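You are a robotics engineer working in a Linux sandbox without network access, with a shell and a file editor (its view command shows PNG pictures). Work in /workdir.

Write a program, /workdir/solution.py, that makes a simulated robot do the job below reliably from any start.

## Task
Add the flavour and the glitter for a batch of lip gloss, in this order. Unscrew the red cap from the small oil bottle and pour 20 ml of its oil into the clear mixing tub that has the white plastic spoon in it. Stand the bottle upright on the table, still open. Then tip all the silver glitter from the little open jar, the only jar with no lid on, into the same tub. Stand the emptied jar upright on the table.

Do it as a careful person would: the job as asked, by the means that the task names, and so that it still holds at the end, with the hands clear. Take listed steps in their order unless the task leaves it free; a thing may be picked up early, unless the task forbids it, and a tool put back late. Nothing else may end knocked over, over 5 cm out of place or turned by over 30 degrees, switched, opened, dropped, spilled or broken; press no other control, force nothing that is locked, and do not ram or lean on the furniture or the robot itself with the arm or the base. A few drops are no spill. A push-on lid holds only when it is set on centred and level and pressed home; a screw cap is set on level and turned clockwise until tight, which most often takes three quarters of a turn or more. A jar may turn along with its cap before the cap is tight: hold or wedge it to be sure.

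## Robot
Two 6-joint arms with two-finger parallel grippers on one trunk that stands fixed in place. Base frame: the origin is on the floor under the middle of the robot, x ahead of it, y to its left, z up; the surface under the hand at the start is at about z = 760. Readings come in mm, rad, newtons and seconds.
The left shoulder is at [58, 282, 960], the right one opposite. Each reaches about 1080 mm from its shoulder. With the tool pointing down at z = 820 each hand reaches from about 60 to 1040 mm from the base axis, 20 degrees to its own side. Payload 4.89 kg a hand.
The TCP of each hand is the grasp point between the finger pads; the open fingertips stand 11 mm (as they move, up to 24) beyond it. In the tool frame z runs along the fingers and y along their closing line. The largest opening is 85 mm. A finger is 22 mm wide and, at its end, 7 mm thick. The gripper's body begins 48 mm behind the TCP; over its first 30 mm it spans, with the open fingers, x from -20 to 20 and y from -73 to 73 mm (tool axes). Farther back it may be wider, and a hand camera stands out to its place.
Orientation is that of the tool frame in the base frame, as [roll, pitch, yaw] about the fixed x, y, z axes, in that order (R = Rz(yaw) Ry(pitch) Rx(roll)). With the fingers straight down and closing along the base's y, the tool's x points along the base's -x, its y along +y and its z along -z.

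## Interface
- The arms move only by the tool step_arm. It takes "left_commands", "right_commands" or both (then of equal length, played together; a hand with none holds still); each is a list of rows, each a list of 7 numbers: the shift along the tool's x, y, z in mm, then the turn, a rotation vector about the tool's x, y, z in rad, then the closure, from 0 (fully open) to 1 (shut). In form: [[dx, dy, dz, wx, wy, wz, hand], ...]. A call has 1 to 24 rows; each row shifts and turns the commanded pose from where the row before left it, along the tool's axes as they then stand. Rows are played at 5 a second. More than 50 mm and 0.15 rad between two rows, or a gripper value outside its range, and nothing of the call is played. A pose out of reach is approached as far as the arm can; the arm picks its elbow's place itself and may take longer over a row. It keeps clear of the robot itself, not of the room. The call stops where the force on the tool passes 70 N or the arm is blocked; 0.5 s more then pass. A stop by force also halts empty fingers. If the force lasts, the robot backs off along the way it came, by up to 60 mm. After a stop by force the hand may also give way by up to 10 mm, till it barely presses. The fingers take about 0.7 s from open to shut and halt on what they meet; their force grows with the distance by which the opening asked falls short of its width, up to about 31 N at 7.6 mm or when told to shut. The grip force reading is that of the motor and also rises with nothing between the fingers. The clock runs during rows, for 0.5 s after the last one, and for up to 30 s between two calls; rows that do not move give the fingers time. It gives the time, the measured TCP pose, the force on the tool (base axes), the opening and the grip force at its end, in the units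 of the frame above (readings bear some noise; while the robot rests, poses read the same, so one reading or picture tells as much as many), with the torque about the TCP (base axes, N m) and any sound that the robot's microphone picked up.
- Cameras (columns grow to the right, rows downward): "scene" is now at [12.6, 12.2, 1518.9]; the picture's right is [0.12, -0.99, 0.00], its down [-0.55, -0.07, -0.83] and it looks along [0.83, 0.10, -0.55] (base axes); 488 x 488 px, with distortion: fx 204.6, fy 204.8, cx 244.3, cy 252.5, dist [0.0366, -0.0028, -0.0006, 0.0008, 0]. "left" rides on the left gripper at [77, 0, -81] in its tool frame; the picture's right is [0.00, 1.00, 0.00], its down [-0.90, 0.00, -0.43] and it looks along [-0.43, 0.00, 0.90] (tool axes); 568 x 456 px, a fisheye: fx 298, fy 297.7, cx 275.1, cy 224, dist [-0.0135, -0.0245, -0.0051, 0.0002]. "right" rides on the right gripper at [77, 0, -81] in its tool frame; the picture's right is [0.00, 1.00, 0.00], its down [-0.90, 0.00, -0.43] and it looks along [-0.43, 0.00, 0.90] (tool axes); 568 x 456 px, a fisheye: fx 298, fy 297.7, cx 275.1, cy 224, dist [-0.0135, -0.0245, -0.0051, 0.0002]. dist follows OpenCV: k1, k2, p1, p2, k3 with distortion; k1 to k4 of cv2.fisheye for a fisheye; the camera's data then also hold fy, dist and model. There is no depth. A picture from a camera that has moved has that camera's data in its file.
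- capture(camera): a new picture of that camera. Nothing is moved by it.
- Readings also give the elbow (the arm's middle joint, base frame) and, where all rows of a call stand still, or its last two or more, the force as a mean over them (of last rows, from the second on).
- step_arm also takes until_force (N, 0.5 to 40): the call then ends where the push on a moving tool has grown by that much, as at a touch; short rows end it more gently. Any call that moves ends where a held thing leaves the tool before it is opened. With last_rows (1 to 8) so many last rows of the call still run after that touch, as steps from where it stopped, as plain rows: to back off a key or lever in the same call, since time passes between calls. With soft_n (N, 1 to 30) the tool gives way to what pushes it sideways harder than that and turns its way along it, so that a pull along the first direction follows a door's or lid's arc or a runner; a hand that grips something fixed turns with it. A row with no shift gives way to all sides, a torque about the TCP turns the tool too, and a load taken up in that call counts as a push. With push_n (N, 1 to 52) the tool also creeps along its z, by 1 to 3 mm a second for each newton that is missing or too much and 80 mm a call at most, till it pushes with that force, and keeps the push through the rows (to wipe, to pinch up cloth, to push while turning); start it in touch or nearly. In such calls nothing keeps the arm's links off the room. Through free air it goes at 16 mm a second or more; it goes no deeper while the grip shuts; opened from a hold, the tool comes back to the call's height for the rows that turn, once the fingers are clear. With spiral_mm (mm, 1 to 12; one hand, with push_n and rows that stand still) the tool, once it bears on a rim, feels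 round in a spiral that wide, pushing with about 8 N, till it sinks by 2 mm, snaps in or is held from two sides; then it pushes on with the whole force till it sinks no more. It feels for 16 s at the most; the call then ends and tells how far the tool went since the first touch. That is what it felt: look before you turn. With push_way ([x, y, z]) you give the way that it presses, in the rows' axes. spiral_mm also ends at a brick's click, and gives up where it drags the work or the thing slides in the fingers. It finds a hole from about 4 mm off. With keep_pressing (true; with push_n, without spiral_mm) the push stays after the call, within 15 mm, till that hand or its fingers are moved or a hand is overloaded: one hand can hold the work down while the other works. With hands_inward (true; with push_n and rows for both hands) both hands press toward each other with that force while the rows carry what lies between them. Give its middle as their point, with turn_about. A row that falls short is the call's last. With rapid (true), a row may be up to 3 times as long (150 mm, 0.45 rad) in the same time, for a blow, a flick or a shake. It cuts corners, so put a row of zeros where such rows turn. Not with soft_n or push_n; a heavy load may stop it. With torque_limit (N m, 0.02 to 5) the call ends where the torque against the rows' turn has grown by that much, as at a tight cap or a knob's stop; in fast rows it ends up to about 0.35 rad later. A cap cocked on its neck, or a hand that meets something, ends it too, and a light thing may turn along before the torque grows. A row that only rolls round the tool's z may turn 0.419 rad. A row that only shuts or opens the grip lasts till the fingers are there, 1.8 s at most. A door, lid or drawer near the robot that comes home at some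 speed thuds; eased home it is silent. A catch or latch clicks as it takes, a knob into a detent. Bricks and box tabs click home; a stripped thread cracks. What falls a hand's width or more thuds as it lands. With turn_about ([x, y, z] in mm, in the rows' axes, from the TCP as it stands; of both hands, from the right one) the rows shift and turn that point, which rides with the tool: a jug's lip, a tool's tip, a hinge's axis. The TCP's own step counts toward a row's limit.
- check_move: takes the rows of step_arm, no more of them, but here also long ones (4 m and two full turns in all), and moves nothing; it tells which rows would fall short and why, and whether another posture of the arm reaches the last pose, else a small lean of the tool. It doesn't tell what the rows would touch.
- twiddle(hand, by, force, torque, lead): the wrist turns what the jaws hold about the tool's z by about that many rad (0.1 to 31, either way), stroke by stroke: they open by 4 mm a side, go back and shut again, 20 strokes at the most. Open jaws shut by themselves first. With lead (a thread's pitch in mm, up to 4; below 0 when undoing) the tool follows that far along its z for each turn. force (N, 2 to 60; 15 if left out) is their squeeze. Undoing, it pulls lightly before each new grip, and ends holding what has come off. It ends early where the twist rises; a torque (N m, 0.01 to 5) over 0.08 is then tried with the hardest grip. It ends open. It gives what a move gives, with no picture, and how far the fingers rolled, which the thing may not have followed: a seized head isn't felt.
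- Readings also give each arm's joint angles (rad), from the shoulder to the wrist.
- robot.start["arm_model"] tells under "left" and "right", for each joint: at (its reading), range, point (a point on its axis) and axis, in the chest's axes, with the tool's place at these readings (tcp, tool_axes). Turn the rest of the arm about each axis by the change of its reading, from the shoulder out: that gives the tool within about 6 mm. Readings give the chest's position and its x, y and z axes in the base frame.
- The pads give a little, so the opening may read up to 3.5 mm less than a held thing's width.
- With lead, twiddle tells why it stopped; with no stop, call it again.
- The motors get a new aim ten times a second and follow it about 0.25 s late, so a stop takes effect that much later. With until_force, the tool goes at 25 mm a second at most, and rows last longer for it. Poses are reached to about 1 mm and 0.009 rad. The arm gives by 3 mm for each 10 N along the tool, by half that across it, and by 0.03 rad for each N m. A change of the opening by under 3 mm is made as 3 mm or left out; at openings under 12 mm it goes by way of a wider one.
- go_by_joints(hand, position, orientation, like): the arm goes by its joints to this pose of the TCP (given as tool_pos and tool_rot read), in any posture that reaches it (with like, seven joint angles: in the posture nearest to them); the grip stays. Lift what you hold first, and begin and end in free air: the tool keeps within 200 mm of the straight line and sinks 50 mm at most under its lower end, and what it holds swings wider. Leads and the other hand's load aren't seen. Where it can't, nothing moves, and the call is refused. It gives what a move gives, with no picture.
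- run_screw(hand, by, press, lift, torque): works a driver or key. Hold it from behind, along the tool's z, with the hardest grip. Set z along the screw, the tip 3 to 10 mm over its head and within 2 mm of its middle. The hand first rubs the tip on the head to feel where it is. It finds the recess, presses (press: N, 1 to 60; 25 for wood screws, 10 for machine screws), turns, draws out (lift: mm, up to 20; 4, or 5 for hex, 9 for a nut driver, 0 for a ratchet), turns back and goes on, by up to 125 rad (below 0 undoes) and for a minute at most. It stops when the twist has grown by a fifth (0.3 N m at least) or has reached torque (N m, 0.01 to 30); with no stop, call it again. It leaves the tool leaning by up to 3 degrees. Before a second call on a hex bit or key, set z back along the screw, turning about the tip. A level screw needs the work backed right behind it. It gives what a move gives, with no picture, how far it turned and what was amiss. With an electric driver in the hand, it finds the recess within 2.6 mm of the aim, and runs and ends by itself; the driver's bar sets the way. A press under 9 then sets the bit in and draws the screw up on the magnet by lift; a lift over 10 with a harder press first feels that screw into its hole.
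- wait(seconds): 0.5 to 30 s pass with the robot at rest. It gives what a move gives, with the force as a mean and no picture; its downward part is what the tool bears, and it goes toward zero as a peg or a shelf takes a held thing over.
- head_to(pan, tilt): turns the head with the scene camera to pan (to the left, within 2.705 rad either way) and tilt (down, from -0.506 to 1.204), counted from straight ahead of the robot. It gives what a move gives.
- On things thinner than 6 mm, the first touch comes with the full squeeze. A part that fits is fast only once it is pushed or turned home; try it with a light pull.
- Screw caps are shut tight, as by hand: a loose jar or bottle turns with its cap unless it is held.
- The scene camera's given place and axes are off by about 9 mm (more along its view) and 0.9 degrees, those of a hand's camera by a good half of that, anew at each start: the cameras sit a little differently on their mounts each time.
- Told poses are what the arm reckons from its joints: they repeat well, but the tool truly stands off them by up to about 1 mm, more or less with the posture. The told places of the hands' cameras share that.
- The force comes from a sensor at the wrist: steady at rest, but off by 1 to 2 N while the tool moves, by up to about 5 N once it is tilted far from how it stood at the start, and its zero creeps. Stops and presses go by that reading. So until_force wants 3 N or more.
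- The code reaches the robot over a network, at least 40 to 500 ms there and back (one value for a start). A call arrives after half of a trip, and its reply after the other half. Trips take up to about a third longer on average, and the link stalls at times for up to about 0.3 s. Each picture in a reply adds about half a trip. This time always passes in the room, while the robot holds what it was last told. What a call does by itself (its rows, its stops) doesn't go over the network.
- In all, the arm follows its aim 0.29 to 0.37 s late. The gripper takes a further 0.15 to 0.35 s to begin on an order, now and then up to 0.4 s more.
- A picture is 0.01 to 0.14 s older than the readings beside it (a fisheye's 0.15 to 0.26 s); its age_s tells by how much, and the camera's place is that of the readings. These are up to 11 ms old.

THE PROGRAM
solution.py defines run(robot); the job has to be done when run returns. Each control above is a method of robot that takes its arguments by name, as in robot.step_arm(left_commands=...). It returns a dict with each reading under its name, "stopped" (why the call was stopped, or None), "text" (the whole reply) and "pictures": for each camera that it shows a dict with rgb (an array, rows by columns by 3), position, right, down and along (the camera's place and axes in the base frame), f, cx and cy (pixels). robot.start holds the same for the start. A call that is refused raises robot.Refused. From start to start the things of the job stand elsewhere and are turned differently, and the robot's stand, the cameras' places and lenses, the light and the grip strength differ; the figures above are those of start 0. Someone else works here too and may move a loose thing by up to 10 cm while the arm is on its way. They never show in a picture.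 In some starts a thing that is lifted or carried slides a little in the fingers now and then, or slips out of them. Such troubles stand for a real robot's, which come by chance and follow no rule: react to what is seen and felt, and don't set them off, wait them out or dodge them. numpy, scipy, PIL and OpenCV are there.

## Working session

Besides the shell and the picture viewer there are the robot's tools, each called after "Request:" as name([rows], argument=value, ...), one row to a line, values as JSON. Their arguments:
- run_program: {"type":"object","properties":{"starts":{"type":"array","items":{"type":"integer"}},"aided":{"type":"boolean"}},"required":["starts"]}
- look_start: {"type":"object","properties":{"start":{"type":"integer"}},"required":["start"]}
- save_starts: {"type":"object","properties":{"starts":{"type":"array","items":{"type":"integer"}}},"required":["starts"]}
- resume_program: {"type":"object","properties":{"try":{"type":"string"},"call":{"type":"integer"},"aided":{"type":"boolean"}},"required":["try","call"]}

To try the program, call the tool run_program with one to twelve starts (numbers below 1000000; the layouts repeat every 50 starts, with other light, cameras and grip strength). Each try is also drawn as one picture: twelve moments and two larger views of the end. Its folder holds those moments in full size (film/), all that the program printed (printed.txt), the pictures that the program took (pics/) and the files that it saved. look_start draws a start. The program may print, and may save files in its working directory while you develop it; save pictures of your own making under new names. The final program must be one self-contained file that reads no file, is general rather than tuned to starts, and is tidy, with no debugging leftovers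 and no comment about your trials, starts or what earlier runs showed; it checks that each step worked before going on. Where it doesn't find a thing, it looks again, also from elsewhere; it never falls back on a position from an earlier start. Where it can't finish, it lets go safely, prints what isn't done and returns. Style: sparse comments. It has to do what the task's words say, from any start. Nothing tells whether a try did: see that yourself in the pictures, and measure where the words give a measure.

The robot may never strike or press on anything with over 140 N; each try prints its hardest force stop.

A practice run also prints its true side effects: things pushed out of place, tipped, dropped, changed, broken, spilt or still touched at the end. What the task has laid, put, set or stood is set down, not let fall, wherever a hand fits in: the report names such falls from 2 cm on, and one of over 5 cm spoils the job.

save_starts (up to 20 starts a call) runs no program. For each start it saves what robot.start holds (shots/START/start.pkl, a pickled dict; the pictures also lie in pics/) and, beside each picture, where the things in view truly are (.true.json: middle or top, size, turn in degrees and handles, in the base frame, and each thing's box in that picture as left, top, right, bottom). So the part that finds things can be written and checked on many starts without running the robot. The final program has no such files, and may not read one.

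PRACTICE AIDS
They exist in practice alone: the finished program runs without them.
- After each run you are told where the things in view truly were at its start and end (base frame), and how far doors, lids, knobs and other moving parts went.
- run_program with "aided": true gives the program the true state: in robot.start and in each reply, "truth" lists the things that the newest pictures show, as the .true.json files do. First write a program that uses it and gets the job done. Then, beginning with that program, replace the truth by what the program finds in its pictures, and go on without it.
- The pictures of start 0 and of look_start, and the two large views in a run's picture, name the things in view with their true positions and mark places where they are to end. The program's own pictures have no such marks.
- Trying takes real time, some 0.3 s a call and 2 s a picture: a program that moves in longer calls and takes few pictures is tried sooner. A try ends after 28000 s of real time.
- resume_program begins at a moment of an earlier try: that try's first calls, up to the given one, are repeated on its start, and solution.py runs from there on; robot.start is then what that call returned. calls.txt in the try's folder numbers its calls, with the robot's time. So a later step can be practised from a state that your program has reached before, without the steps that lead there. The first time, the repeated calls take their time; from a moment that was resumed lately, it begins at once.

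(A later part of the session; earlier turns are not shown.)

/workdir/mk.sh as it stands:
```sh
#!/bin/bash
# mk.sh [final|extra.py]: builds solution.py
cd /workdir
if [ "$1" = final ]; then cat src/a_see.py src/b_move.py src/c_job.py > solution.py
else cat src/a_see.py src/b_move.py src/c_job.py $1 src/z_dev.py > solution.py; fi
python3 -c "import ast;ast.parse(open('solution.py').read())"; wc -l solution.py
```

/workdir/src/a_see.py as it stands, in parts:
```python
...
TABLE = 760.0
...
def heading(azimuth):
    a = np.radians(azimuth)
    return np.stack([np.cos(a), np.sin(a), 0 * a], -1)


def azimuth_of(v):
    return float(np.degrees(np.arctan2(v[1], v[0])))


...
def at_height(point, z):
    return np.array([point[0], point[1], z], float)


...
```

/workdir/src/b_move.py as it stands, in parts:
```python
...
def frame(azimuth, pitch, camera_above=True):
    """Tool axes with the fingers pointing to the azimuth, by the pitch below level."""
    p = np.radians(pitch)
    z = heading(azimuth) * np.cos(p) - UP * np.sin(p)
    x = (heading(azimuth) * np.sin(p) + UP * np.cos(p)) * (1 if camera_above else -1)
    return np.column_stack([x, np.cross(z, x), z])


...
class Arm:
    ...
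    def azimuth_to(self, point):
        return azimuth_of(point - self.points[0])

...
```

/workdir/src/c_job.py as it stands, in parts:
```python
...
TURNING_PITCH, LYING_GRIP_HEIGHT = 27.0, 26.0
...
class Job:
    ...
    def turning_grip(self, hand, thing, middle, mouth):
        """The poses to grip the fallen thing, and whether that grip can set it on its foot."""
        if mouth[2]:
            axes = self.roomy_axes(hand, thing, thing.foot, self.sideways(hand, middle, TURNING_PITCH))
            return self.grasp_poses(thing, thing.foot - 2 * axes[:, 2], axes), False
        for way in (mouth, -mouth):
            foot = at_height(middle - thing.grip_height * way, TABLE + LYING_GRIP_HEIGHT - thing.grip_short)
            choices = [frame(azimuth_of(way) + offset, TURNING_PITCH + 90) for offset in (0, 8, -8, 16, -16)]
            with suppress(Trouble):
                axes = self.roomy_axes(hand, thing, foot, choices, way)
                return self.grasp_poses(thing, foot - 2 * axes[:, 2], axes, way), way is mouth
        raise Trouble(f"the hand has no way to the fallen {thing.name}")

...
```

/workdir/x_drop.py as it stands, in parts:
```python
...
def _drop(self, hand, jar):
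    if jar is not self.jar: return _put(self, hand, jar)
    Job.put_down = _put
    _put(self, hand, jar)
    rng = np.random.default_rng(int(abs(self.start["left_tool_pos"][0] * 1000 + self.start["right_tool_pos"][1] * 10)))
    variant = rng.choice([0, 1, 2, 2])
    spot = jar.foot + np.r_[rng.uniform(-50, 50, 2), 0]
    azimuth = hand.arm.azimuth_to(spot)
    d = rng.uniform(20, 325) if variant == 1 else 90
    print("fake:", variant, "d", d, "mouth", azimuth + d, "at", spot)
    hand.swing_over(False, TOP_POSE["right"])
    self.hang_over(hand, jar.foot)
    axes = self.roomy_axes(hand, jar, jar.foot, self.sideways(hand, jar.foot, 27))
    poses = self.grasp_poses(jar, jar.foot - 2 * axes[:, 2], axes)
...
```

Request:
run_program(starts=[1,13,14,22,36,28], aided=true)

```text
start 1: the program ran to its end; ended at 416 s after 229 calls; force stops 0; side effects: none; picture: runs/045_start1/film.png
truly, at the start (base frame, mm): cherry oil bottle middle [753.0, -6.0, 806.0], turned 82.0 degrees; mixing tub middle [910.0, 50.0, 799.0], turned -76.0 degrees; work table top [925.0, 0.0, 760.0], turned -90.0 degrees; glitter jar middle [677.0, -68.0, 776.0], turned 121.0 degrees; lid middle [650.0, -300.0, 764.0], turned -90.0 degrees; lid middle [753.0, -6.0, 849.0], turned 82.0 degrees
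truly, at the end (base frame, mm): cherry oil bottle middle [650.0, 278.0, 806.0], turned 116.0 degrees; mixing tub middle [910.0, 50.0, 799.0], turned -76.0 degrees; work table top [925.0, 0.0, 760.0], turned -90.0 degrees; glitter jar middle [651.0, 135.0, 776.0], turned 134.0 degrees; lid middle [650.0, 278.0, 849.0], turned 116.0 degrees; lid middle [650.0, -300.0, 764.0], turned -90.0 degrees; kitchen scale tare button middle [824.0, 405.0, 779.0], slid to -0.0 (shut 0.0, open 2.0); pigment pouch middle [858.0, -488.0, 763.0], turned -93.0 degrees; pigment pouch middle [861.0, -381.0, 763.0], turned -86.0 degrees; kitchen scale middle [910.0, 460.0, 769.0], turned -90.0 degrees
truly, parts that move: kitchen scale tare button slides from 0 (shut) to 2 (open) mm: -0 at the start, -0 to -0 on the way, -0 at the end; blue pouch zip turns from 0 (shut) to 70 (open) degrees: -0 at the start, -0 to -0 on the way, -0 at the end; red pouch zip turns from 0 (shut) to 70 (open) degrees: -0 at the start, -0 to -0 on the way, -0 at the end; alcohol spray trigger turns from 0 (shut) to 20 (open) degrees: -0 at the start, -0 to -0 on the way, -0 at the end; purple pouch zip turns from 0 (shut) to 70 (open) degrees: -0 at the start, -0 to -0 on the way, -0 at the end
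fake: 0 d 90 mouth 127.29907108880926 at [612.316   0.938 760.   ]
Trying again: fake.
Done.
t 416.2 weights None None tilt None

start 13: the program ran to its end; ended at 404 s after 232 calls; force stops 0; side effects: glitter silver tipped; glitter silver was dropped, not set down; picture: runs/045_start13/film.png
truly, at the start (base frame, mm): cherry oil bottle middle [588.0, 161.0, 806.0], turned 128.0 degrees; mixing tub middle [910.0, 0.0, 799.0], turned -76.0 degrees; work table top [925.0, -50.0, 760.0], turned -90.0 degrees; glitter jar middle [715.0, -239.0, 776.0], turned -55.0 degrees; lid middle [588.0, 161.0, 849.0], turned 128.0 degrees; lid middle [650.0, -350.0, 764.0], turned -90.0 degrees; pigment pouch middle [861.0, -431.0, 763.0], turned -86.0 degrees
truly, at the end (base frame, mm): cherry oil bottle middle [650.0, 279.0, 806.0], turned 141.0 degrees; mixing tub middle [910.0, 0.0, 799.0], turned -76.0 degrees; work table top [925.0, -50.0, 760.0], turned -90.0 degrees; glitter jar middle [657.0, -187.0, 780.0], turned -45.0 degrees; lid middle [650.0, 279.0, 849.0], turned 141.0 degrees; lid middle [650.0, -350.0, 764.0], turned -90.0 degrees; kitchen scale tare button middle [824.0, 355.0, 779.0], slid to -0.0 (shut 0.0, open 2.0); pigment pouch middle [861.0, -431.0, 763.0], turned -86.0 degrees; pigment pouch middle [858.0, -538.0, 763.0], turned -93.0 degrees; glitter jar middle [830.0, 650.0, 776.0], turned -87.0 degrees; kitchen scale middle [910.0, 410.0, 769.0], turned -90.0 degrees; red pouch zip middle [902.0, -428.0, 763.0], turned to -0.0 degrees (shut 0.0, open 70.0)
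truly, parts that move: kitchen scale tare button slides from 0 (shut) to 2 (open) mm: -0 at the start, -0 to -0 on the way, -0 at the end; blue pouch zip turns from 0 (shut) to 70 (open) degrees: -0 at the start, -0 to -0 on the way, -0 at the end; red pouch zip turns from 0 (shut) to 70 (open) degrees: -0 at the start, -0 to -0 on the way, -0 at the end; purple pouch zip turns from 0 (shut) to 70 (open) degrees: -0 at the start, -0 to -0 on the way, -0 at the end; alcohol spray trigger turns from 0 (shut) to 20 (open) degrees: -0 at the start, -0 to -0 on the way, -0 at the end
fake: 2 d 90 mouth 111.47759800939191 at [ 661.937 -183.263  760.   ]
Trying again: fake.
Stopped: the right arm fell short of its goal. Not done: stand the jar on the table.
t 403.7 weights None None tilt None

start 14: the program ran to its end; ended at 254 s after 176 calls; force stops 0; side effects: glitter silver tipped; picture: runs/045_start14/film.png
truly, at the start (base frame, mm): cherry oil bottle middle [648.0, -18.0, 806.0], turned 179.0 degrees; mixing tub middle [860.0, 0.0, 799.0], turned -76.0 degrees; work table top [875.0, -50.0, 760.0], turned -90.0 degrees; glitter jar middle [570.0, 52.0, 776.0], turned 145.0 degrees; lid middle [648.0, -18.0, 849.0], turned 179.0 degrees; lid middle [600.0, -350.0, 764.0], turned -90.0 degrees
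truly, at the end (base frame, mm): cherry oil bottle middle [651.0, 277.0, 806.0], turned 153.0 degrees; mixing tub middle [860.0, 0.0, 799.0], turned -76.0 degrees; work table top [875.0, -50.0, 760.0], turned -90.0 degrees; glitter jar middle [610.0, 75.0, 780.0], turned 26.0 degrees; lid middle [651.0, 277.0, 849.0], turned 153.0 degrees; lid middle [600.0, -350.0, 764.0], turned -90.0 degrees; kitchen scale tare button middle [774.0, 355.0, 779.0], slid to -0.0 (shut 0.0, open 2.0); pigment pouch middle [811.0, -431.0, 763.0], turned -86.0 degrees; pigment pouch middle [808.0, -538.0, 763.0], turned -93.0 degrees; lid middle [780.0, 650.0, 791.0], turned -87.0 degrees; kitchen scale middle [860.0, 410.0, 769.0], turned -90.0 degrees; red pouch zip middle [852.0, -428.0, 763.0], turned to -0.0 degrees (shut 0.0, open 70.0); purple pouch zip middle [850.0, -540.0, 763.0], turned to -0.0 degrees (shut 0.0, open 70.0); lid middle [890.0, 610.0, 849.0], turned -81.0 degrees
truly, parts that move: kitchen scale tare button slides from 0 (shut) to 2 (open) mm: -0 at the start, -0 to -0 on the way, -0 at the end; blue pouch zip turns from 0 (shut) to 70 (open) degrees: -0 at the start, -0 to -0 on the way, -0 at the end; red pouch zip turns from 0 (shut) to 70 (open) degrees: -0 at the start, -0 to -0 on the way, -0 at the end; purple pouch zip turns from 0 (shut) to 70 (open) degrees: -0 at the start, -0 to -0 on the way, -0 at the end; alcohol spray trigger turns from 0 (shut) to 20 (open) degrees: -0 at the start, -0 to -0 on the way, -0 at the end
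fake: 2 d 90 mouth 133.2470534795207 at [626.07  112.539 760.   ]
Trying again: the right hand's hold gave way.
Stopped: the jar can't be found. Not done: stand the jar on the table.
t 253.6 weights None None tilt None

start 22: the program ran to its end; ended at 145 s after 122 calls; force stops 0; side effects: glitter silver tipped; glitter silver was dropped, not set down; something was spilt; picture: runs/045_start22/film.png
truly, at the start (base frame, mm): cherry oil bottle middle [603.0, -56.0, 806.0], turned -12.0 degrees; mixing tub middle [860.0, -50.0, 799.0], turned -76.0 degrees; work table top [875.0, -100.0, 760.0], turned -90.0 degrees; glitter jar middle [669.0, -74.0, 776.0], turned -166.0 degrees; lid middle [600.0, -400.0, 764.0], turned -90.0 degrees; lid middle [603.0, -56.0, 849.0], turned -12.0 degrees; kitchen scale tare button middle [774.0, 305.0, 779.0], slid to -0.0 (shut 0.0, open 2.0); pigment pouch middle [811.0, -481.0, 763.0], turned -86.0 degrees; pigment pouch middle [839.0, -190.0, 768.0], turned -42.0 degrees
truly, at the end (base frame, mm): cherry oil bottle middle [650.0, 277.0, 806.0], turned 21.0 degrees; mixing tub middle [860.0, -50.0, 799.0], turned -76.0 degrees; work table top [875.0, -100.0, 760.0], turned -90.0 degrees; glitter jar middle [713.0, -53.0, 780.0], turned 95.0 degrees; lid middle [650.0, 277.0, 849.0], turned 21.0 degrees; lid middle [600.0, -400.0, 764.0], turned -90.0 degrees; kitchen scale tare button middle [774.0, 305.0, 779.0], slid to -0.0 (shut 0.0, open 2.0); lid middle [780.0, 600.0, 791.0], turned -87.0 degrees; pigment pouch middle [811.0, -481.0, 763.0], turned -86.0 degrees; pigment pouch middle [808.0, -588.0, 763.0], turned -93.0 degrees; red pouch zip middle [852.0, -478.0, 763.0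], turned to -0.0 degrees (shut 0.0, open 70.0); kitchen scale middle [860.0, 360.0, 769.0], turned -90.0 degrees; vanilla oil bottle middle [890.0, 560.0, 806.0], turned -81.0 degrees; purple pouch zip middle [849.0, -590.0, 763.0], turned to -0.0 degrees (shut 0.0, open 70.0)
truly, parts that move: kitchen scale tare button slides from 0 (shut) to 2 (open) mm: -0 at the start, -0 to -0 on the way, -0 at the end; blue pouch zip turns from 0 (shut) to 70 (open) degrees: -0 at the start, -0 to -0 on the way, -0 at the end; red pouch zip turns from 0 (shut) to 70 (open) degrees: -0 at the start, -0 to -0 on the way, -0 at the end; purple pouch zip turns from 0 (shut) to 70 (open) degrees: -0 at the start, -0 to -0 on the way, -0 at the end
Trying again: the jar slipped out of the fingers.
Stopped: the jar can't be gripped. Not done: tip in the glitter, stand the jar on the table.
t 145.1 weights None None tilt None

start 36: the program ran to its end; ended at 388 s after 219 calls; force stops 0; side effects: none; picture: runs/045_start36/film.png
truly, at the start (base frame, mm): cherry oil bottle middle [669.0, 130.0, 806.0], turned -50.0 degrees; mixing tub middle [910.0, 50.0, 799.0], turned -76.0 degrees; work table top [925.0, 0.0, 760.0], turned -90.0 degrees; glitter jar middle [740.0, -108.0, 776.0], turned 93.0 degrees; lid middle [650.0, -300.0, 764.0], turned -90.0 degrees; lid middle [669.0, 130.0, 849.0], turned -50.0 degrees
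truly, at the end (base frame, mm): cherry oil bottle middle [651.0, 277.0, 806.0], turned -39.0 degrees; mixing tub middle [910.0, 50.0, 799.0], turned -76.0 degrees; work table top [925.0, 0.0, 760.0], turned -90.0 degrees; glitter jar middle [631.0, -45.0, 776.0], turned 127.0 degrees; lid middle [651.0, 277.0, 849.0], turned -39.0 degrees; lid middle [650.0, -300.0, 764.0], turned -90.0 degrees; kitchen scale tare button middle [824.0, 405.0, 779.0], slid to -0.0 (shut 0.0, open 2.0); pigment pouch middle [858.0, -488.0, 763.0], turned -93.0 degrees; pigment pouch middle [861.0, -381.0, 763.0], turned -86.0 degrees; kitchen scale middle [910.0, 460.0, 769.0], turned -90.0 degrees
truly, parts that move: kitchen scale tare button slides from 0 (shut) to 2 (open) mm: -0 at the start, -0 to -0 on the way, -0 at the end; blue pouch zip turns from 0 (shut) to 70 (open) degrees: -0 at the start, -0 to -0 on the way, -0 at the end; red pouch zip turns from 0 (shut) to 70 (open) degrees: -0 at the start, -0 to -0 on the way, -0 at the end; alcohol spray trigger turns from 0 (shut) to 20 (open) degrees: -0 at the start, -0 to -0 on the way, -0 at the end; purple pouch zip turns from 0 (shut) to 70 (open) degrees: -0 at the start, -0 to -0 on the way, -0 at the end
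fake: 2 d 90 mouth 120.962152238105 at [604.885 -92.989 760.   ]
Trying again: fake.
Done.
t 388.0 weights None None tilt None

start 28: the program ran to its end; ended at 220 s after 141 calls; force stops 0; side effects: none; picture: runs/045_start28/film.png
truly, at the start (base frame, mm): cherry oil bottle middle [786.0, 75.0, 806.0], turned -63.0 degrees; mixing tub middle [960.0, -50.0, 799.0], turned -76.0 degrees; work table top [975.0, -100.0, 760.0], turned -90.0 degrees; glitter jar middle [706.0, -96.0, 776.0], turned -29.0 degrees; lid middle [700.0, -400.0, 764.0], turned -90.0 degrees; lid middle [786.0, 75.0, 849.0], turned -63.0 degrees
truly, at the end (base frame, mm): cherry oil bottle middle [648.0, 278.0, 806.0], turned -56.0 degrees; mixing tub middle [960.0, -50.0, 799.0], turned -76.0 degrees; work table top [975.0, -100.0, 760.0], turned -90.0 degrees; glitter jar middle [680.0, -166.0, 776.0], turned -45.0 degrees; lid middle [648.0, 278.0, 849.0], turned -56.0 degrees; lid middle [700.0, -400.0, 764.0], turned -90.0 degrees; kitchen scale tare button middle [874.0, 305.0, 779.0], slid to -0.0 (shut 0.0, open 2.0); lid middle [880.0, 600.0, 791.0], turned -87.0 degrees
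truly, parts that move: kitchen scale tare button slides from 0 (shut) to 2 (open) mm: -0 at the start, -0 to -0 on the way, -0 at the end; blue pouch zip turns from 0 (shut) to 70 (open) degrees: -0 at the start, -0 to -0 on the way, -0 at the end; red pouch zip turns from 0 (shut) to 70 (open) degrees: -0 at the start, -0 to -0 on the way, -0 at the end
fake: 2 d 90 mouth 117.84803547679591 at [ 623.288 -122.308  760.   ]
Trying again: the right hand's hold gave way.
Trying again: the jar slipped out of the fingers.
Done.
t 220.1 weights None None tilt None
```

```bash
cd /workdir; awk '/recover/{f=1} f' runs/045_start13/log.txt | sed 's/stand_jar>put_down>take>//; s/sight_fallen>search>//; s/{.cher.*glit/glit/' | cut -c1-170 | grep -v "look_at>travel" | tail -62; echo; grep -n -B14 -A6 "left the tool\|w0.0" runs/045_start22/log.txt | sed 's/{.cher.*glit/glit/'| cut -c1-220 | head -40
```

```text
  PIC 32 right recover>look_at glit': ([830.0, 650.0, 776.0], 0)}
  PIC 33 right recover>look_at glit': ([830.0, 650.0, 776.0], 0)}
     = find_fallen_jar (array([ 659.261, -176.795,  779.5  ]), array([0.985, 0.174, 0.   ]))
  PIC 34 right recover>jar_finder>from_above>look_at glit': ([830.0, 650.0, 776.0], 0)}
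     = find_fallen_jar (array([ 659.322, -177.489,  779.5  ]), array([0.985, 0.174, 0.   ]))
256.8 r recover>turn_up>swing_over>travel n9 [561.1, -550.7, 1021.8] w85.1 F[-0.1, -0.2, -2.4] 
260.5 r recover>turn_up>swing_over n0 [619.2, -279.3, 1050.1] w85.1 F[-0.2, 0.4, -0.3] 
261.9 r recover>turn_up>swing_over>move n2 [661.0, -330.5, 1020.4] w85.1 F[-0.5, -0.2, -0.3] 
264.4 r recover>turn_up>hang_over n8 [658.4, -177.8, 928.9] w84.7 F[-0.6, 0.0, 0.6] 
270.8 r recover>turn_up n24 [707.7, -153.5, 893.0] w84.7 F[0.5, 1.4, 1.3] 
272.9 r recover>turn_up n6 [659.1, -176.3, 788.3] w85.1 F[0.2, 1.3, 1.0] 
275.4 r recover>turn_up>grip n1 [659.0, -176.4, 788.4] w45.9 F[0.2, 1.3, 1.0] 
277.1 r recover>turn_up>grip n1 [659.0, -176.4, 788.4] w84.7 F[0.3, 1.4, 0.6] 
279.1 r recover>turn_up>move n6 [659.0, -176.4, 929.8] w84.7 F[-0.2, 1.2, 0.6] 
284.4 r recover>turn_up>hang_over n22 [659.6, -177.0, 930.1] w84.7 F[-0.5, 0.5, 0.3] 
285.5 r recover>sight_fallen>move n1 [659.7, -177.0, 930.2] w84.7 F[-0.6, 0.2, -0.2] 
286.6 r recover>sight_fallen>grip n1 [659.7, -177.0, 930.2] w84.7 F[-0.2, 0.2, 0.1] 
  PIC 35 right recover>look_at glit': ([830.0, 650.0, 776.0], 0)}
  PIC 36 right recover>look_at glit': ([830.0, 650.0, 776.0], 0)}
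  PIC 37 right recover>look_at glit': ([830.0, 650.0, 776.0], 0)}
     = find_fallen_jar (array([ 657.882, -178.184,  779.5  ]), array([0.985, 0.174, 0.   ]))
  PIC 38 right recover>jar_finder>from_above>look_at glit': ([830.0, 650.0, 776.0], 0)}
     = find_fallen_jar (array([ 657.943, -177.878,  779.5  ]), array([0.985, 0.174, 0.   ]))
302.1 r recover>turn_up>hang_over n1 [657.9, -177.9, 930.1] w84.7 F[-0.2, 0.1, 0.1] 
308.5 r recover>turn_up n24 [706.4, -153.2, 893.4] w84.7 F[-0.1, 1.3, 1.3] 
310.5 r recover>turn_up n6 [659.0, -177.8, 788.0] w84.7 F[-0.1, 1.4, 0.5] 
312.9 r recover>turn_up>grip n1 [659.0, -177.7, 788.2] w45.1 F[-0.2, 1.5, 0.7] 
315.1 r recover>turn_up>grip n1 [659.0, -177.7, 788.2] w85.1 F[-0.3, 1.6, 0.6] 
317.2 r recover>turn_up>move n6 [658.6, -177.0, 929.8] w85.1 F[0.2, 1.1, 0.4] 
322.5 r recover>turn_up>hang_over n22 [659.0, -177.5, 929.8] w85.1 F[-0.4, 0.1, -0.1] 
323.6 r recover>sight_fallen>move n1 [658.8, -177.4, 929.7] w85.1 F[-0.6, 0.2, 0.2] 
324.6 r recover>sight_fallen>grip n1 [658.8, -177.4, 929.7] w85.1 F[-0.2, 0.4, -0.1] 
  PIC 39 right recover>look_at glit': ([830.0, 650.0, 776.0], 0)}
  PIC 40 right recover>look_at glit': ([830.0, 650.0, 776.0], 0)}
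  PIC 41 right recover>look_at glit': ([830.0, 650.0, 776.0], 0)}
     = find_fallen_jar (array([ 659.004, -173.573,  779.5  ]), array([0.985, 0.174, 0.   ]))
  PIC 42 right recover>jar_finder>from_above>look_at glit': ([830.0, 650.0, 776.0], 0)}
     = find_fallen_jar (array([ 658.065, -173.268,  779.5  ]), array([0.985, 0.174, 0.   ]))
341.0 r recover>turn_up>hang_over n1 [657.9, -172.8, 930.2] w85.1 F[-0.5, -0.3, 0.3] 
347.6 r recover>turn_up n24 [715.7, -145.1, 912.2] w85.1 F[-0.1, 1.3, 1.2] 
349.8 r recover>turn_up n7 [658.2, -172.3, 788.1] w85.1 F[0.2, 1.7, 1.3] 
352.3 r recover>turn_up>grip n1 [658.2, -172.0, 788.3] w45.5 F[0.3, 1.4, 1.6] 
354.6 r recover>turn_up>grip n1 [658.2, -172.0, 788.2] w85.1 F[0.0, 1.3, 1.2] 
356.7 r recover>turn_up>move n6 [657.7, -172.1, 929.6] w85.1 F[-0.2, 1.1, 0.8] 
362.3 r recover>turn_up>hang_over n23 [658.3, -173.6, 929.2] w85.1 F[0.2, 0.5, 0.4] 
363.4 r recover>sight_fallen>move n1 [658.4, -173.8, 930.3] w85.1 F[-0.1, 0.4, 0.1] 
364.4 r recover>sight_fallen>grip n1 [658.4, -173.8, 930.3] w85.1 F[-0.3, 0.3, -0.2] 
  PIC 43 right recover>look_at glit': ([830.0, 650.0, 776.0], 0)}
  PIC 44 right recover>look_at glit': ([830.0, 650.0, 776.0], 0)}
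  PIC 45 right recover>look_at glit': ([830.0, 650.0, 776.0], 0)}
     = find_fallen_jar (array([ 659.125, -171.462,  779.5  ]), array([0.985, 0.174, 0.   ]))
  PIC 46 right recover>jar_finder>from_above>look_at glit': ([830.0, 650.0, 776.0], 0)}
     = find_fallen_jar (array([ 659.186, -171.157,  779.5  ]), array([0.985, 0.174, 0.   ]))
381.2 r recover>turn_up>hang_over n1 [659.1, -171.8, 929.9] w85.1 F[-0.4, 0.3, 0.3] 
387.8 r recover>turn_up n24 [707.4, -146.7, 891.9] w85.1 F[0.0, 1.1, 0.9] 
389.8 r recover>turn_up n6 [660.3, -170.3, 787.2] w85.1 F[-0.4, 1.3, 1.1] 
392.7 r recover>turn_up>grip n1 [660.3, -170.3, 787.3] w40.7 F[-0.6, 1.4, 1.0] 
394.8 r recover>turn_up>move n6 [660.1, -170.4, 929.5] w40.7 F[-0.1, 1.0, 0.5] 
396.1 r recover>turn_up>hang_over n23 [659.8, -167.5, 929.7] w40.7 F[-0.3, 0.8, 0.7] 
397.5 r let_go>grip n1 [659.8, -167.4, 929.8] w51.4 F[-0.1, 1.1, 0.8] 
402.6 r let_go>park>travel n21 [558.8, -429.9, 1050.9] w51.4 F[0.2, -0.4, -1.0] 
403.7 l let_go>park>travel n1 [560.5, 430.1, 1050.0] w84.7 F[-0.7, -1.1, 1.9] 

79-     = find_jar (array([666.967, -75.949, 760.   ]), 0.9044773336499929)
80-79.0 r pour_glitter>come_over_tub>take>grasp>close_in>move n4 [623.3, -100.4, 803.5] w85.3 F[-2.5, -1.0, 1.3] 
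81-  PIC 19 right pour_glitter>come_over_tub>take>grasp>close_in glit': ([780.0, 600.0, 776.0], 0)}
82-     = find_jar (array([668.458, -75.064, 760.   ]), 0.9224502928555012)
83-80.8 r pour_glitter>come_over_tub>take>grasp>close_in>move n3 [664.4, -77.5, 782.5] w85.3 F[-2.0, -1.1, 0.9] 
84-  PIC 20 right pour_glitter>come_over_tub>take>grasp>close_in glit': ([780.0, 600.0, 776.0], 0)}
85-     = find_jar (array([667.964, -75.821, 760.   ]), 0.9958041906356812)
86-83.7 r pour_glitter>come_over_tub>take>grasp>grip n1 [664.2, -77.6, 782.6] w40.5 F[-1.8, -1.2, 0.7] 
87-85.2 IN[-3 -1  9]t1 r pour_glitter>come_over_tub>take>move n4 [664.0, -77.5, 812.9] w40.5 F[-1.8, -1.2, 0.5] 
88-  PIC 21 right pour_glitter>come_over_tub>take>check_hold glit': ([780.0, 600.0, 776.0], 0)}
89-     = fit_held (array([667.887, -76.071, 813.912]), array([ 0.003, -0.002,  1.   ]))
90-88.2 IN[-4  0  8]t1 l pour_glitter>come_over_tub>watch_tub>look_at>travel n9 [772.9, 114.4, 989.0] w84.7 F[-0.6, 0.2, -0.5] 
91-  PIC 22 left pour_glitter>come_over_tub>watch_tub>look_at glit': ([669.0, -75.0, 806.0], 1)}
92-     = find_tub [862. -56. 830.]
93:90.9 IN[-130  -25   67]t116 r pour_glitter>come_over_tub>travel n14 [717.9, -72.7, 929.5] w18.0 F[-1.7, -1.4, 1.3] stopped in row 8 (right hand): the held thing left the tool; the commanded pose is now the measured on
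94-92.0 IN[-136  -25   59]t96 l pour_glitter>come_over_tub>travel>wait n0 [773.3, 115.8, 989.5] w84.7 F[0.3, 0.5, -0.1] 
95-94.0 r pour_glitter>come_over_tub>take>grasp>grip n1 [717.7, -72.7, 929.4] w84.7 F[-1.9, -1.1, 1.4] 
96-96.0 r pour_glitter>come_over_tub>take>grasp>close_in>travel n6 [555.1, -139.7, 845.6] w84.7 F[-1.6, -1.2, 1.0] 
97-  PIC 23 right pour_glitter>come_over_tub>take>grasp>close_in glit': ([713.0, -53.0, 780.0], 96)}
98-     = find_jar None
99-     = find_jar None
```

```bash
cd /workdir; python3 - <<'EOF'
s=open('src/c_job.py').read()
old='''        for way in (mouth, -mouth):
            foot = at_height(middle - thing.grip_height * way, TABLE + LYING_GRIP_HEIGHT - thing.grip_short)
            choices = [frame(azimuth_of(way) + offset, TURNING_PITCH + 90) for offset in (0, 8, -8, 16, -16)]
'''
new='''        for way in (mouth, -mouth):
            if way @ heading(hand.arm.azimuth_to(middle)) > 0.85:  # the wrist doesn't roll that far
                continue
            foot = at_height(middle - thing.grip_height * way, TABLE + LYING_GRIP_HEIGHT - thing.grip_short)
            choices = [frame(azimuth_of(way) + offset, TURNING_PITCH + 90) for offset in (0, 8, -8)]
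'''
assert old in s
open('src/c_job.py','w').write(s.replace(old,new))
EOF
./mk.sh x_drop.py; cp src/* bak/043/
```

```text
1441 solution.py
```

Request:
run_program(starts=[13,3,9,19], aided=true)

```text
start 13: the program ran to its end; ended at 201 s after 121 calls; force stops 0; side effects: glitter silver tipped; picture: runs/046_start13/film.png
truly, at the start (base frame, mm): cherry oil bottle middle [588.0, 161.0, 806.0], turned 128.0 degrees; mixing tub middle [910.0, 0.0, 799.0], turned -76.0 degrees; work table top [925.0, -50.0, 760.0], turned -90.0 degrees; glitter jar middle [715.0, -239.0, 776.0], turned -55.0 degrees; lid middle [588.0, 161.0, 849.0], turned 128.0 degrees; lid middle [650.0, -350.0, 764.0], turned -90.0 degrees; pigment pouch middle [861.0, -431.0, 763.0], turned -86.0 degrees
truly, at the end (base frame, mm): cherry oil bottle middle [649.0, 279.0, 806.0], turned 145.0 degrees; mixing tub middle [910.0, 0.0, 799.0], turned -76.0 degrees; work table top [925.0, -50.0, 760.0], turned -90.0 degrees; glitter jar middle [682.0, -179.0, 780.0], turned 10.0 degrees; lid middle [649.0, 279.0, 849.0], turned 145.0 degrees; lid middle [650.0, -350.0, 764.0], turned -90.0 degrees; kitchen scale tare button middle [824.0, 355.0, 779.0], slid to -0.0 (shut 0.0, open 2.0); pigment pouch middle [861.0, -431.0, 763.0], turned -86.0 degrees; pigment pouch middle [858.0, -538.0, 763.0], turned -93.0 degrees; glitter jar middle [830.0, 650.0, 776.0], turned -87.0 degrees; red pouch zip middle [902.0, -428.0, 763.0], turned to -0.0 degrees (shut 0.0, open 70.0); kitchen scale middle [910.0, 410.0, 769.0], turned -90.0 degrees
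truly, parts that move: kitchen scale tare button slides from 0 (shut) to 2 (open) mm: -0 at the start, -0 to -0 on the way, -0 at the end; blue pouch zip turns from 0 (shut) to 70 (open) degrees: -0 at the start, -0 to -0 on the way, -0 at the end; red pouch zip turns from 0 (shut) to 70 (open) degrees: -0 at the start, -0 to -0 on the way, -0 at the end; purple pouch zip turns from 0 (shut) to 70 (open) degrees: -0 at the start, -0 to -0 on the way, -0 at the end; alcohol spray trigger turns from 0 (shut) to 20 (open) degrees: -0 at the start, -0 to -0 on the way, -0 at the end
fake: 2 d 90 mouth 111.62217973206305 at [ 661.895 -181.523  760.   ]
Trying again: the right hand's hold gave way.
Stopped: the jar can't be found. Not done: stand the jar on the table.
t 201.3 weights None None tilt None

start 3: the program ran to its end; ended at 47 s after 25 calls; force stops 0; side effects: none; picture: runs/046_start3/film.png
truly, at the start (base frame, mm): cherry oil bottle middle [767.0, 382.0, 806.0], turned 177.0 degrees; mixing tub middle [910.0, 50.0, 799.0], turned -76.0 degrees; work table top [925.0, 0.0, 760.0], turned -90.0 degrees; glitter jar middle [667.0, -9.0, 776.0], turned 123.0 degrees; lid middle [650.0, -300.0, 764.0], turned -90.0 degrees; lid middle [767.0, 382.0, 849.0], turned 177.0 degrees
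truly, at the end (base frame, mm): cherry oil bottle middle [767.0, 382.0, 806.0], turned 177.0 degrees; mixing tub middle [910.0, 50.0, 799.0], turned -76.0 degrees; work table top [925.0, 0.0, 760.0], turned -90.0 degrees; glitter jar middle [667.0, -9.0, 776.0], turned 123.0 degrees; lid middle [767.0, 382.0, 849.0], turned 177.0 degrees; lid middle [650.0, -300.0, 764.0], turned -90.0 degrees; kitchen scale tare button middle [824.0, 405.0, 779.0], slid to -0.0 (shut 0.0, open 2.0); pigment pouch middle [858.0, -488.0, 763.0], turned -93.0 degrees; pigment pouch middle [861.0, -381.0, 763.0], turned -86.0 degrees; purple pouch zip middle [900.0, -490.0, 763.0], turned to -0.0 degrees (shut 0.0, open 70.0); red pouch zip middle [902.0, -378.0, 763.0], turned to -0.0 degrees (shut 0.0, open 70.0); kitchen scale middle [910.0, 460.0, 769.0], turned -90.0 degrees
truly, parts that move: kitchen scale tare button slides from 0 (shut) to 2 (open) mm: -0 at the start, -0 to -0 on the way, -0 at the end; blue pouch zip turns from 0 (shut) to 70 (open) degrees: -0 at the start, -0 to -0 on the way, -0 at the end; purple pouch zip turns from 0 (shut) to 70 (open) degrees: -0 at the start, -0 to -0 on the way, -0 at the end; red pouch zip turns from 0 (shut) to 70 (open) degrees: -0 at the start, -0 to -0 on the way, -0 at the end
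Stopped: the right arm fell short of its goal. Not done: unscrew the cap, pour 20 ml of oil, stand the bottle on the table, tip in the glitter, stand the jar on the table.
t 46.5 weights None None tilt None

start 9: the program ran to its end; ended at 382 s after 227 calls; force stops 0; side effects: none; picture: runs/046_start9/film.png
truly, at the start (base frame, mm): cherry oil bottle middle [530.0, -65.0, 806.0], turned -82.0 degrees; mixing tub middle [860.0, 0.0, 799.0], turned -76.0 degrees; work table top [875.0, -50.0, 760.0], turned -90.0 degrees; glitter jar middle [602.0, -241.0, 776.0], turned -119.0 degrees; lid middle [530.0, -65.0, 849.0], turned -82.0 degrees; lid middle [600.0, -350.0, 764.0], turned -90.0 degrees; kitchen scale tare button middle [774.0, 355.0, 779.0], slid to -0.0 (shut 0.0, open 2.0)
truly, at the end (base frame, mm): cherry oil bottle middle [650.0, 278.0, 806.0], turned -50.0 degrees; mixing tub middle [860.0, 0.0, 799.0], turned -76.0 degrees; work table top [875.0, -50.0, 760.0], turned -90.0 degrees; glitter jar middle [621.0, 45.0, 776.0], turned -113.0 degrees; lid middle [650.0, 278.0, 849.0], turned -50.0 degrees; lid middle [600.0, -350.0, 764.0], turned -90.0 degrees; kitchen scale tare button middle [774.0, 355.0, 779.0], slid to -0.0 (shut 0.0, open 2.0); pigment pouch middle [811.0, -431.0, 763.0], turned -86.0 degrees; pigment pouch middle [808.0, -538.0, 763.0], turned -93.0 degrees; lid middle [780.0, 650.0, 791.0], turned -87.0 degrees; kitchen scale middle [860.0, 410.0, 769.0], turned -90.0 degrees; red pouch zip middle [852.0, -428.0, 763.0], turned to -0.0 degrees (shut 0.0, open 70.0); purple pouch zip middle [850.0, -540.0, 763.0], turned to -0.0 degrees (shut 0.0, open 70.0)
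truly, parts that move: kitchen scale tare button slides from 0 (shut) to 2 (open) mm: -0 at the start, -0 to -0 on the way, -0 at the end; blue pouch zip turns from 0 (shut) to 70 (open) degrees: -0 at the start, -0 to -0 on the way, -0 at the end; red pouch zip turns from 0 (shut) to 70 (open) degrees: -0 at the start, -0 to -0 on the way, -0 at the end; purple pouch zip turns from 0 (shut) to 70 (open) degrees: -0 at the start, -0 to -0 on the way, -0 at the end; alcohol spray trigger turns from 0 (shut) to 20 (open) degrees: -0 at the start, -0 to -0 on the way, -0 at the end; filler lever turns from 0 (shut) to 50 (open) degrees: -0 at the start, -0 to -0 on the way, -0 at the end
fake: 0 d 90 mouth 122.14870921291947 at [632.584 -60.14  760.   ]
Trying again: fake.
Done.
t 381.6 weights None None tilt None

start 19: the program ran to its end; ended at 486 s after 298 calls; force stops 0; side effects: none; picture: runs/046_start19/film.png
truly, at the start (base frame, mm): cherry oil bottle middle [597.0, -127.0, 806.0], turned -99.0 degrees; mixing tub middle [910.0, -50.0, 799.0], turned -76.0 degrees; work table top [925.0, -100.0, 760.0], turned -90.0 degrees; glitter jar middle [719.0, -250.0, 776.0], turned -174.0 degrees; lid middle [597.0, -127.0, 849.0], turned -99.0 degrees
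truly, at the end (base frame, mm): cherry oil bottle middle [649.0, 278.0, 806.0], turned -66.0 degrees; mixing tub middle [910.0, -50.0, 799.0], turned -76.0 degrees; work table top [925.0, -100.0, 760.0], turned -90.0 degrees; glitter jar middle [664.0, 64.0, 776.0], turned 114.0 degrees; lid middle [649.0, 278.0, 849.0], turned -66.0 degrees; lid middle [650.0, -400.0, 764.0], turned -90.0 degrees; kitchen scale tare button middle [824.0, 305.0, 779.0], slid to -0.0 (shut 0.0, open 2.0); lid middle [830.0, 600.0, 791.0], turned -87.0 degrees; pigment pouch middle [861.0, -481.0, 763.0], turned -86.0 degrees; glitter jar middle [830.0, 600.0, 776.0], turned -87.0 degrees; pigment pouch middle [858.0, -588.0, 763.0], turned -93.0 degrees; lid middle [940.0, 560.0, 849.0], turned -81.0 degrees; red pouch zip middle [902.0, -478.0, 763.0], turned to -0.0 degrees (shut 0.0, open 70.0)
truly, parts that move: kitchen scale tare button slides from 0 (shut) to 2 (open) mm: -0 at the start, -0 to -0 on the way, -0 at the end; blue pouch zip turns from 0 (shut) to 70 (open) degrees: -0 at the start, -0 to -0 on the way, -0 at the end; red pouch zip turns from 0 (shut) to 70 (open) degrees: -0 at the start, -0 to -0 on the way, -0 at the end; purple pouch zip turns from 0 (shut) to 70 (open) degrees: -0 at the start, -0 to -0 on the way, -0 at the end
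fake: 0 d 90 mouth 114.52440845412208 at [ 663.259 -144.769  760.   ]
Trying again: fake.
Trying again: the jar slipped out of the fingers.
Trying again: the right hand's hold gave way.
Trying again: the right hand's hold gave way.
Trying again: the right hand's hold gave way.
Trying again: the right hand's hold gave way.
Done.
t 486.2 weights None None tilt None
```

```bash
cd /workdir; sed -i 's/^    rng = np.random/    jar.lost = True\n    rng = np.random/' x_drop.py; sed -i 's/variant = rng.choice(\[0, 1, 2, 2\])/variant = 2/' x_drop.py; ./mk.sh x_drop.py
```

```text
1442 solution.py
```

Request:
run_program(starts=[13,1,9], aided=true)

```text
start 13: the program ran to its end; ended at 398 s after 231 calls; force stops 0; side effects: none; picture: runs/047_start13/film.png
truly, at the start (base frame, mm): cherry oil bottle middle [588.0, 161.0, 806.0], turned 128.0 degrees; mixing tub middle [910.0, 0.0, 799.0], turned -76.0 degrees; work table top [925.0, -50.0, 760.0], turned -90.0 degrees; glitter jar middle [715.0, -239.0, 776.0], turned -55.0 degrees; lid middle [588.0, 161.0, 849.0], turned 128.0 degrees; lid middle [650.0, -350.0, 764.0], turned -90.0 degrees; pigment pouch middle [861.0, -431.0, 763.0], turned -86.0 degrees
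truly, at the end (base frame, mm): cherry oil bottle middle [649.0, 278.0, 806.0], turned 141.0 degrees; mixing tub middle [910.0, 0.0, 799.0], turned -76.0 degrees; work table top [925.0, -50.0, 760.0], turned -90.0 degrees; glitter jar middle [652.0, -27.0, 776.0], turned -65.0 degrees; lid middle [649.0, 278.0, 849.0], turned 141.0 degrees; lid middle [650.0, -350.0, 764.0], turned -90.0 degrees; kitchen scale tare button middle [824.0, 355.0, 779.0], slid to -0.0 (shut 0.0, open 2.0); pigment pouch middle [861.0, -431.0, 763.0], turned -86.0 degrees; pigment pouch middle [858.0, -538.0, 763.0], turned -93.0 degrees; glitter jar middle [830.0, 650.0, 776.0], turned -87.0 degrees; red pouch zip middle [902.0, -428.0, 763.0], turned to -0.0 degrees (shut 0.0, open 70.0); kitchen scale middle [910.0, 410.0, 769.0], turned -90.0 degrees
truly, parts that move: kitchen scale tare button slides from 0 (shut) to 2 (open) mm: -0 at the start, -0 to -0 on the way, -0 at the end; blue pouch zip turns from 0 (shut) to 70 (open) degrees: -0 at the start, -0 to -0 on the way, -0 at the end; red pouch zip turns from 0 (shut) to 70 (open) degrees: -0 at the start, -0 to -0 on the way, -0 at the end; purple pouch zip turns from 0 (shut) to 70 (open) degrees: -0 at the start, -0 to -0 on the way, -0 at the end; alcohol spray trigger turns from 0 (shut) to 20 (open) degrees: -0 at the start, -0 to -0 on the way, -0 at the end
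fake: 2 d 90 mouth 113.53375735803984 at [ 696.061 -143.087  760.   ]
Trying again: fake.
Done.
t 398.1 weights None None tilt None

start 1: the program ran to its end; ended at 295 s after 167 calls; force stops 0; side effects: none; picture: runs/047_start1/film.png
truly, at the start (base frame, mm): cherry oil bottle middle [753.0, -6.0, 806.0], turned 82.0 degrees; mixing tub middle [910.0, 50.0, 799.0], turned -76.0 degrees; work table top [925.0, 0.0, 760.0], turned -90.0 degrees; glitter jar middle [677.0, -68.0, 776.0], turned 121.0 degrees; lid middle [650.0, -300.0, 764.0], turned -90.0 degrees; lid middle [753.0, -6.0, 849.0], turned 82.0 degrees
truly, at the end (base frame, mm): cherry oil bottle middle [650.0, 278.0, 806.0], turned 116.0 degrees; mixing tub middle [910.0, 50.0, 799.0], turned -76.0 degrees; work table top [925.0, 0.0, 760.0], turned -90.0 degrees; glitter jar middle [644.0, 111.0, 776.0], turned 125.0 degrees; lid middle [650.0, 278.0, 849.0], turned 116.0 degrees; lid middle [650.0, -300.0, 764.0], turned -90.0 degrees; kitchen scale tare button middle [824.0, 405.0, 779.0], slid to -0.0 (shut 0.0, open 2.0); pigment pouch middle [858.0, -488.0, 763.0], turned -93.0 degrees; pigment pouch middle [861.0, -381.0, 763.0], turned -86.0 degrees; kitchen scale middle [910.0, 460.0, 769.0], turned -90.0 degrees; purple pouch zip middle [900.0, -490.0, 763.0], turned to -0.0 degrees (shut 0.0, open 70.0)
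truly, parts that move: kitchen scale tare button slides from 0 (shut) to 2 (open) mm: -0 at the start, -0 to -0 on the way, -0 at the end; blue pouch zip turns from 0 (shut) to 70 (open) degrees: -0 at the start, -0 to -0 on the way, -0 at the end; purple pouch zip turns from 0 (shut) to 70 (open) degrees: -0 at the start, -0 to -0 on the way, -0 at the end; red pouch zip turns from 0 (shut) to 70 (open) degrees: -0 at the start, -0 to -0 on the way, -0 at the end; alcohol spray trigger turns from 0 (shut) to 20 (open) degrees: -0 at the start, -0 to -0 on the way, -0 at the end
fake: 2 d 90 mouth 125.147359645321 at [604.422 -36.501 760.   ]
Trying again: fake.
Done.
t 294.4 weights None None tilt None

start 9: the program ran to its end; ended at 354 s after 222 calls; force stops 0; side effects: none; picture: runs/047_start9/film.png
truly, at the start (base frame, mm): cherry oil bottle middle [530.0, -65.0, 806.0], turned -82.0 degrees; mixing tub middle [860.0, 0.0, 799.0], turned -76.0 degrees; work table top [875.0, -50.0, 760.0], turned -90.0 degrees; glitter jar middle [602.0, -241.0, 776.0], turned -119.0 degrees; lid middle [530.0, -65.0, 849.0], turned -82.0 degrees; lid middle [600.0, -350.0, 764.0], turned -90.0 degrees; kitchen scale tare button middle [774.0, 355.0, 779.0], slid to -0.0 (shut 0.0, open 2.0)
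truly, at the end (base frame, mm): cherry oil bottle middle [652.0, 278.0, 806.0], turned -50.0 degrees; mixing tub middle [860.0, 0.0, 799.0], turned -76.0 degrees; work table top [875.0, -50.0, 760.0], turned -90.0 degrees; glitter jar middle [621.0, 39.0, 776.0], turned -146.0 degrees; lid middle [652.0, 278.0, 849.0], turned -50.0 degrees; lid middle [600.0, -350.0, 764.0], turned -90.0 degrees; kitchen scale tare button middle [774.0, 355.0, 779.0], slid to -0.0 (shut 0.0, open 2.0); pigment pouch middle [811.0, -431.0, 763.0], turned -86.0 degrees; pigment pouch middle [808.0, -538.0, 763.0], turned -93.0 degrees; lid middle [780.0, 650.0, 791.0], turned -87.0 degrees; kitchen scale middle [860.0, 410.0, 769.0], turned -90.0 degrees; red pouch zip middle [852.0, -428.0, 763.0], turned to -0.0 degrees (shut 0.0, open 70.0); purple pouch zip middle [850.0, -540.0, 763.0], turned to -0.0 degrees (shut 0.0, open 70.0)
truly, parts that move: kitchen scale tare button slides from 0 (shut) to 2 (open) mm: -0 at the start, -0 to -0 on the way, -0 at the end; blue pouch zip turns from 0 (shut) to 70 (open) degrees: -0 at the start, -0 to -0 on the way, -0 at the end; red pouch zip turns from 0 (shut) to 70 (open) degrees: -0 at the start, -0 to -0 on the way, -0 at the end; purple pouch zip turns from 0 (shut) to 70 (open) degrees: -0 at the start, -0 to -0 on the way, -0 at the end; alcohol spray trigger turns from 0 (shut) to 20 (open) degrees: -0 at the start, -0 to -0 on the way, -0 at the end; filler lever turns from 0 (shut) to 50 (open) degrees: -0 at the start, -0 to -0 on the way, -0 at the end
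fake: 2 d 90 mouth 122.39991049411752 at [591.146 -82.926 760.   ]
Trying again: fake.
Done.
t 353.9 weights None None tilt None
```

```bash
cd /workdir; cp src/* bak/043/; ./mk.sh
```

```text
1385 solution.py
```

Request:
run_program(starts=[12111,12314])

```text
start 12111: the program ran to its end; ended at 275 s after 206 calls; force stops 0; side effects: glitter silver tipped; glitter silver was dropped, not set down; picture: runs/048_start12111/film.png
truly, at the start (base frame, mm): cherry oil bottle middle [695.0, 348.0, 806.0], turned -141.0 degrees; mixing tub middle [910.0, 0.0, 799.0], turned -76.0 degrees; work table top [925.0, -50.0, 760.0], turned -90.0 degrees; glitter jar middle [737.0, 88.0, 776.0], turned 134.0 degrees; lid middle [695.0, 348.0, 849.0], turned -141.0 degrees; lid middle [650.0, -350.0, 764.0], turned -90.0 degrees
truly, at the end (base frame, mm): cherry oil bottle middle [653.0, 277.0, 806.0], turned -151.0 degrees; mixing tub middle [910.0, 0.0, 799.0], turned -76.0 degrees; work table top [925.0, -50.0, 760.0], turned -90.0 degrees; glitter jar middle [685.0, 112.0, 778.0], turned -1.0 degrees; lid middle [650.0, -350.0, 764.0], turned -90.0 degrees; kitchen scale tare button middle [824.0, 355.0, 779.0], slid to -0.0 (shut 0.0, open 2.0); pigment pouch middle [861.0, -431.0, 763.0], turned -86.0 degrees; pigment pouch middle [858.0, -538.0, 763.0], turned -93.0 degrees; red pouch zip middle [902.0, -428.0, 763.0], turned to -0.0 degrees (shut 0.0, open 70.0); kitchen scale middle [910.0, 410.0, 769.0], turned -90.0 degrees
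truly, parts that move: kitchen scale tare button slides from 0 (shut) to 2 (open) mm: -0 at the start, -0 to -0 on the way, -0 at the end; blue pouch zip turns from 0 (shut) to 70 (open) degrees: -0 at the start, -0 to -0 on the way, -0 at the end; red pouch zip turns from 0 (shut) to 70 (open) degrees: -0 at the start, -0 to -0 on the way, -0 at the end; purple pouch zip turns from 0 (shut) to 70 (open) degrees: -0 at the start, -0 to -0 on the way, -0 at the end; alcohol spray trigger turns from 0 (shut) to 20 (open) degrees: -0 at the start, -0 to -0 on the way, -0 at the end; oil pump slides from 0 (shut) to 13 (open) mm: -0 at the start, -0 to -0 on the way, -0 at the end
Oil poured: 19 g by the scale, about 21 ml.
Trying again: the jar slipped out of the fingers.
Stopped: the jar can't be gripped. Not done: tip in the glitter, stand the jar on the table.
t 275.1 weights 51 32 tilt 92.61290322580646

start 12314: the program ran to its end; ended at 277 s after 197 calls; force stops 0; side effects: none; picture: runs/048_start12314/film.png
truly, at the start (base frame, mm): cherry oil bottle middle [648.0, -18.0, 806.0], turned 179.0 degrees; mixing tub middle [860.0, 0.0, 799.0], turned -76.0 degrees; work table top [875.0, -50.0, 760.0], turned -90.0 degrees; glitter jar middle [570.0, 52.0, 776.0], turned 145.0 degrees; lid middle [648.0, -18.0, 849.0], turned 179.0 degrees; lid middle [600.0, -350.0, 764.0], turned -90.0 degrees
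truly, at the end (base frame, mm): cherry oil bottle middle [652.0, 278.0, 806.0], turned 146.0 degrees; mixing tub middle [860.0, 0.0, 799.0], turned -76.0 degrees; work table top [875.0, -50.0, 760.0], turned -90.0 degrees; glitter jar middle [646.0, 81.0, 776.0], turned 141.0 degrees; lid middle [600.0, -350.0, 764.0], turned -90.0 degrees; kitchen scale tare button middle [774.0, 355.0, 779.0], slid to -0.0 (shut 0.0, open 2.0); pigment pouch middle [811.0, -431.0, 763.0], turned -86.0 degrees; pigment pouch middle [808.0, -538.0, 763.0], turned -93.0 degrees; lid middle [780.0, 650.0, 791.0], turned -87.0 degrees; red pouch zip middle [852.0, -428.0, 763.0], turned to -0.0 degrees (shut 0.0, open 70.0); kitchen scale middle [860.0, 410.0, 769.0], turned -90.0 degrees; purple pouch zip middle [850.0, -540.0, 763.0], turned to -0.0 degrees (shut 0.0, open 70.0); lid middle [890.0, 610.0, 849.0], turned -81.0 degrees; lid middle [621.0, -86.0, 767.0], turned 167.0 degrees
truly, parts that move: kitchen scale tare button slides from 0 (shut) to 2 (open) mm: -0 at the start, -0 to -0 on the way, -0 at the end; blue pouch zip turns from 0 (shut) to 70 (open) degrees: -0 at the start, -0 to -0 on the way, -0 at the end; red pouch zip turns from 0 (shut) to 70 (open) degrees: -0 at the start, -0 to -0 on the way, -0 at the end; purple pouch zip turns from 0 (shut) to 70 (open) degrees: -0 at the start, -0 to -0 on the way, -0 at the end; alcohol spray trigger turns from 0 (shut) to 20 (open) degrees: -0 at the start, -0 to -0 on the way, -0 at the end; oil pump slides from 0 (shut) to 13 (open) mm: -0 at the start, -0 to -0 on the way, -0 at the end
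Oil poured: 18 g by the scale, about 20 ml.
Done.
t 276.9 weights 49 31 tilt 94.05
```

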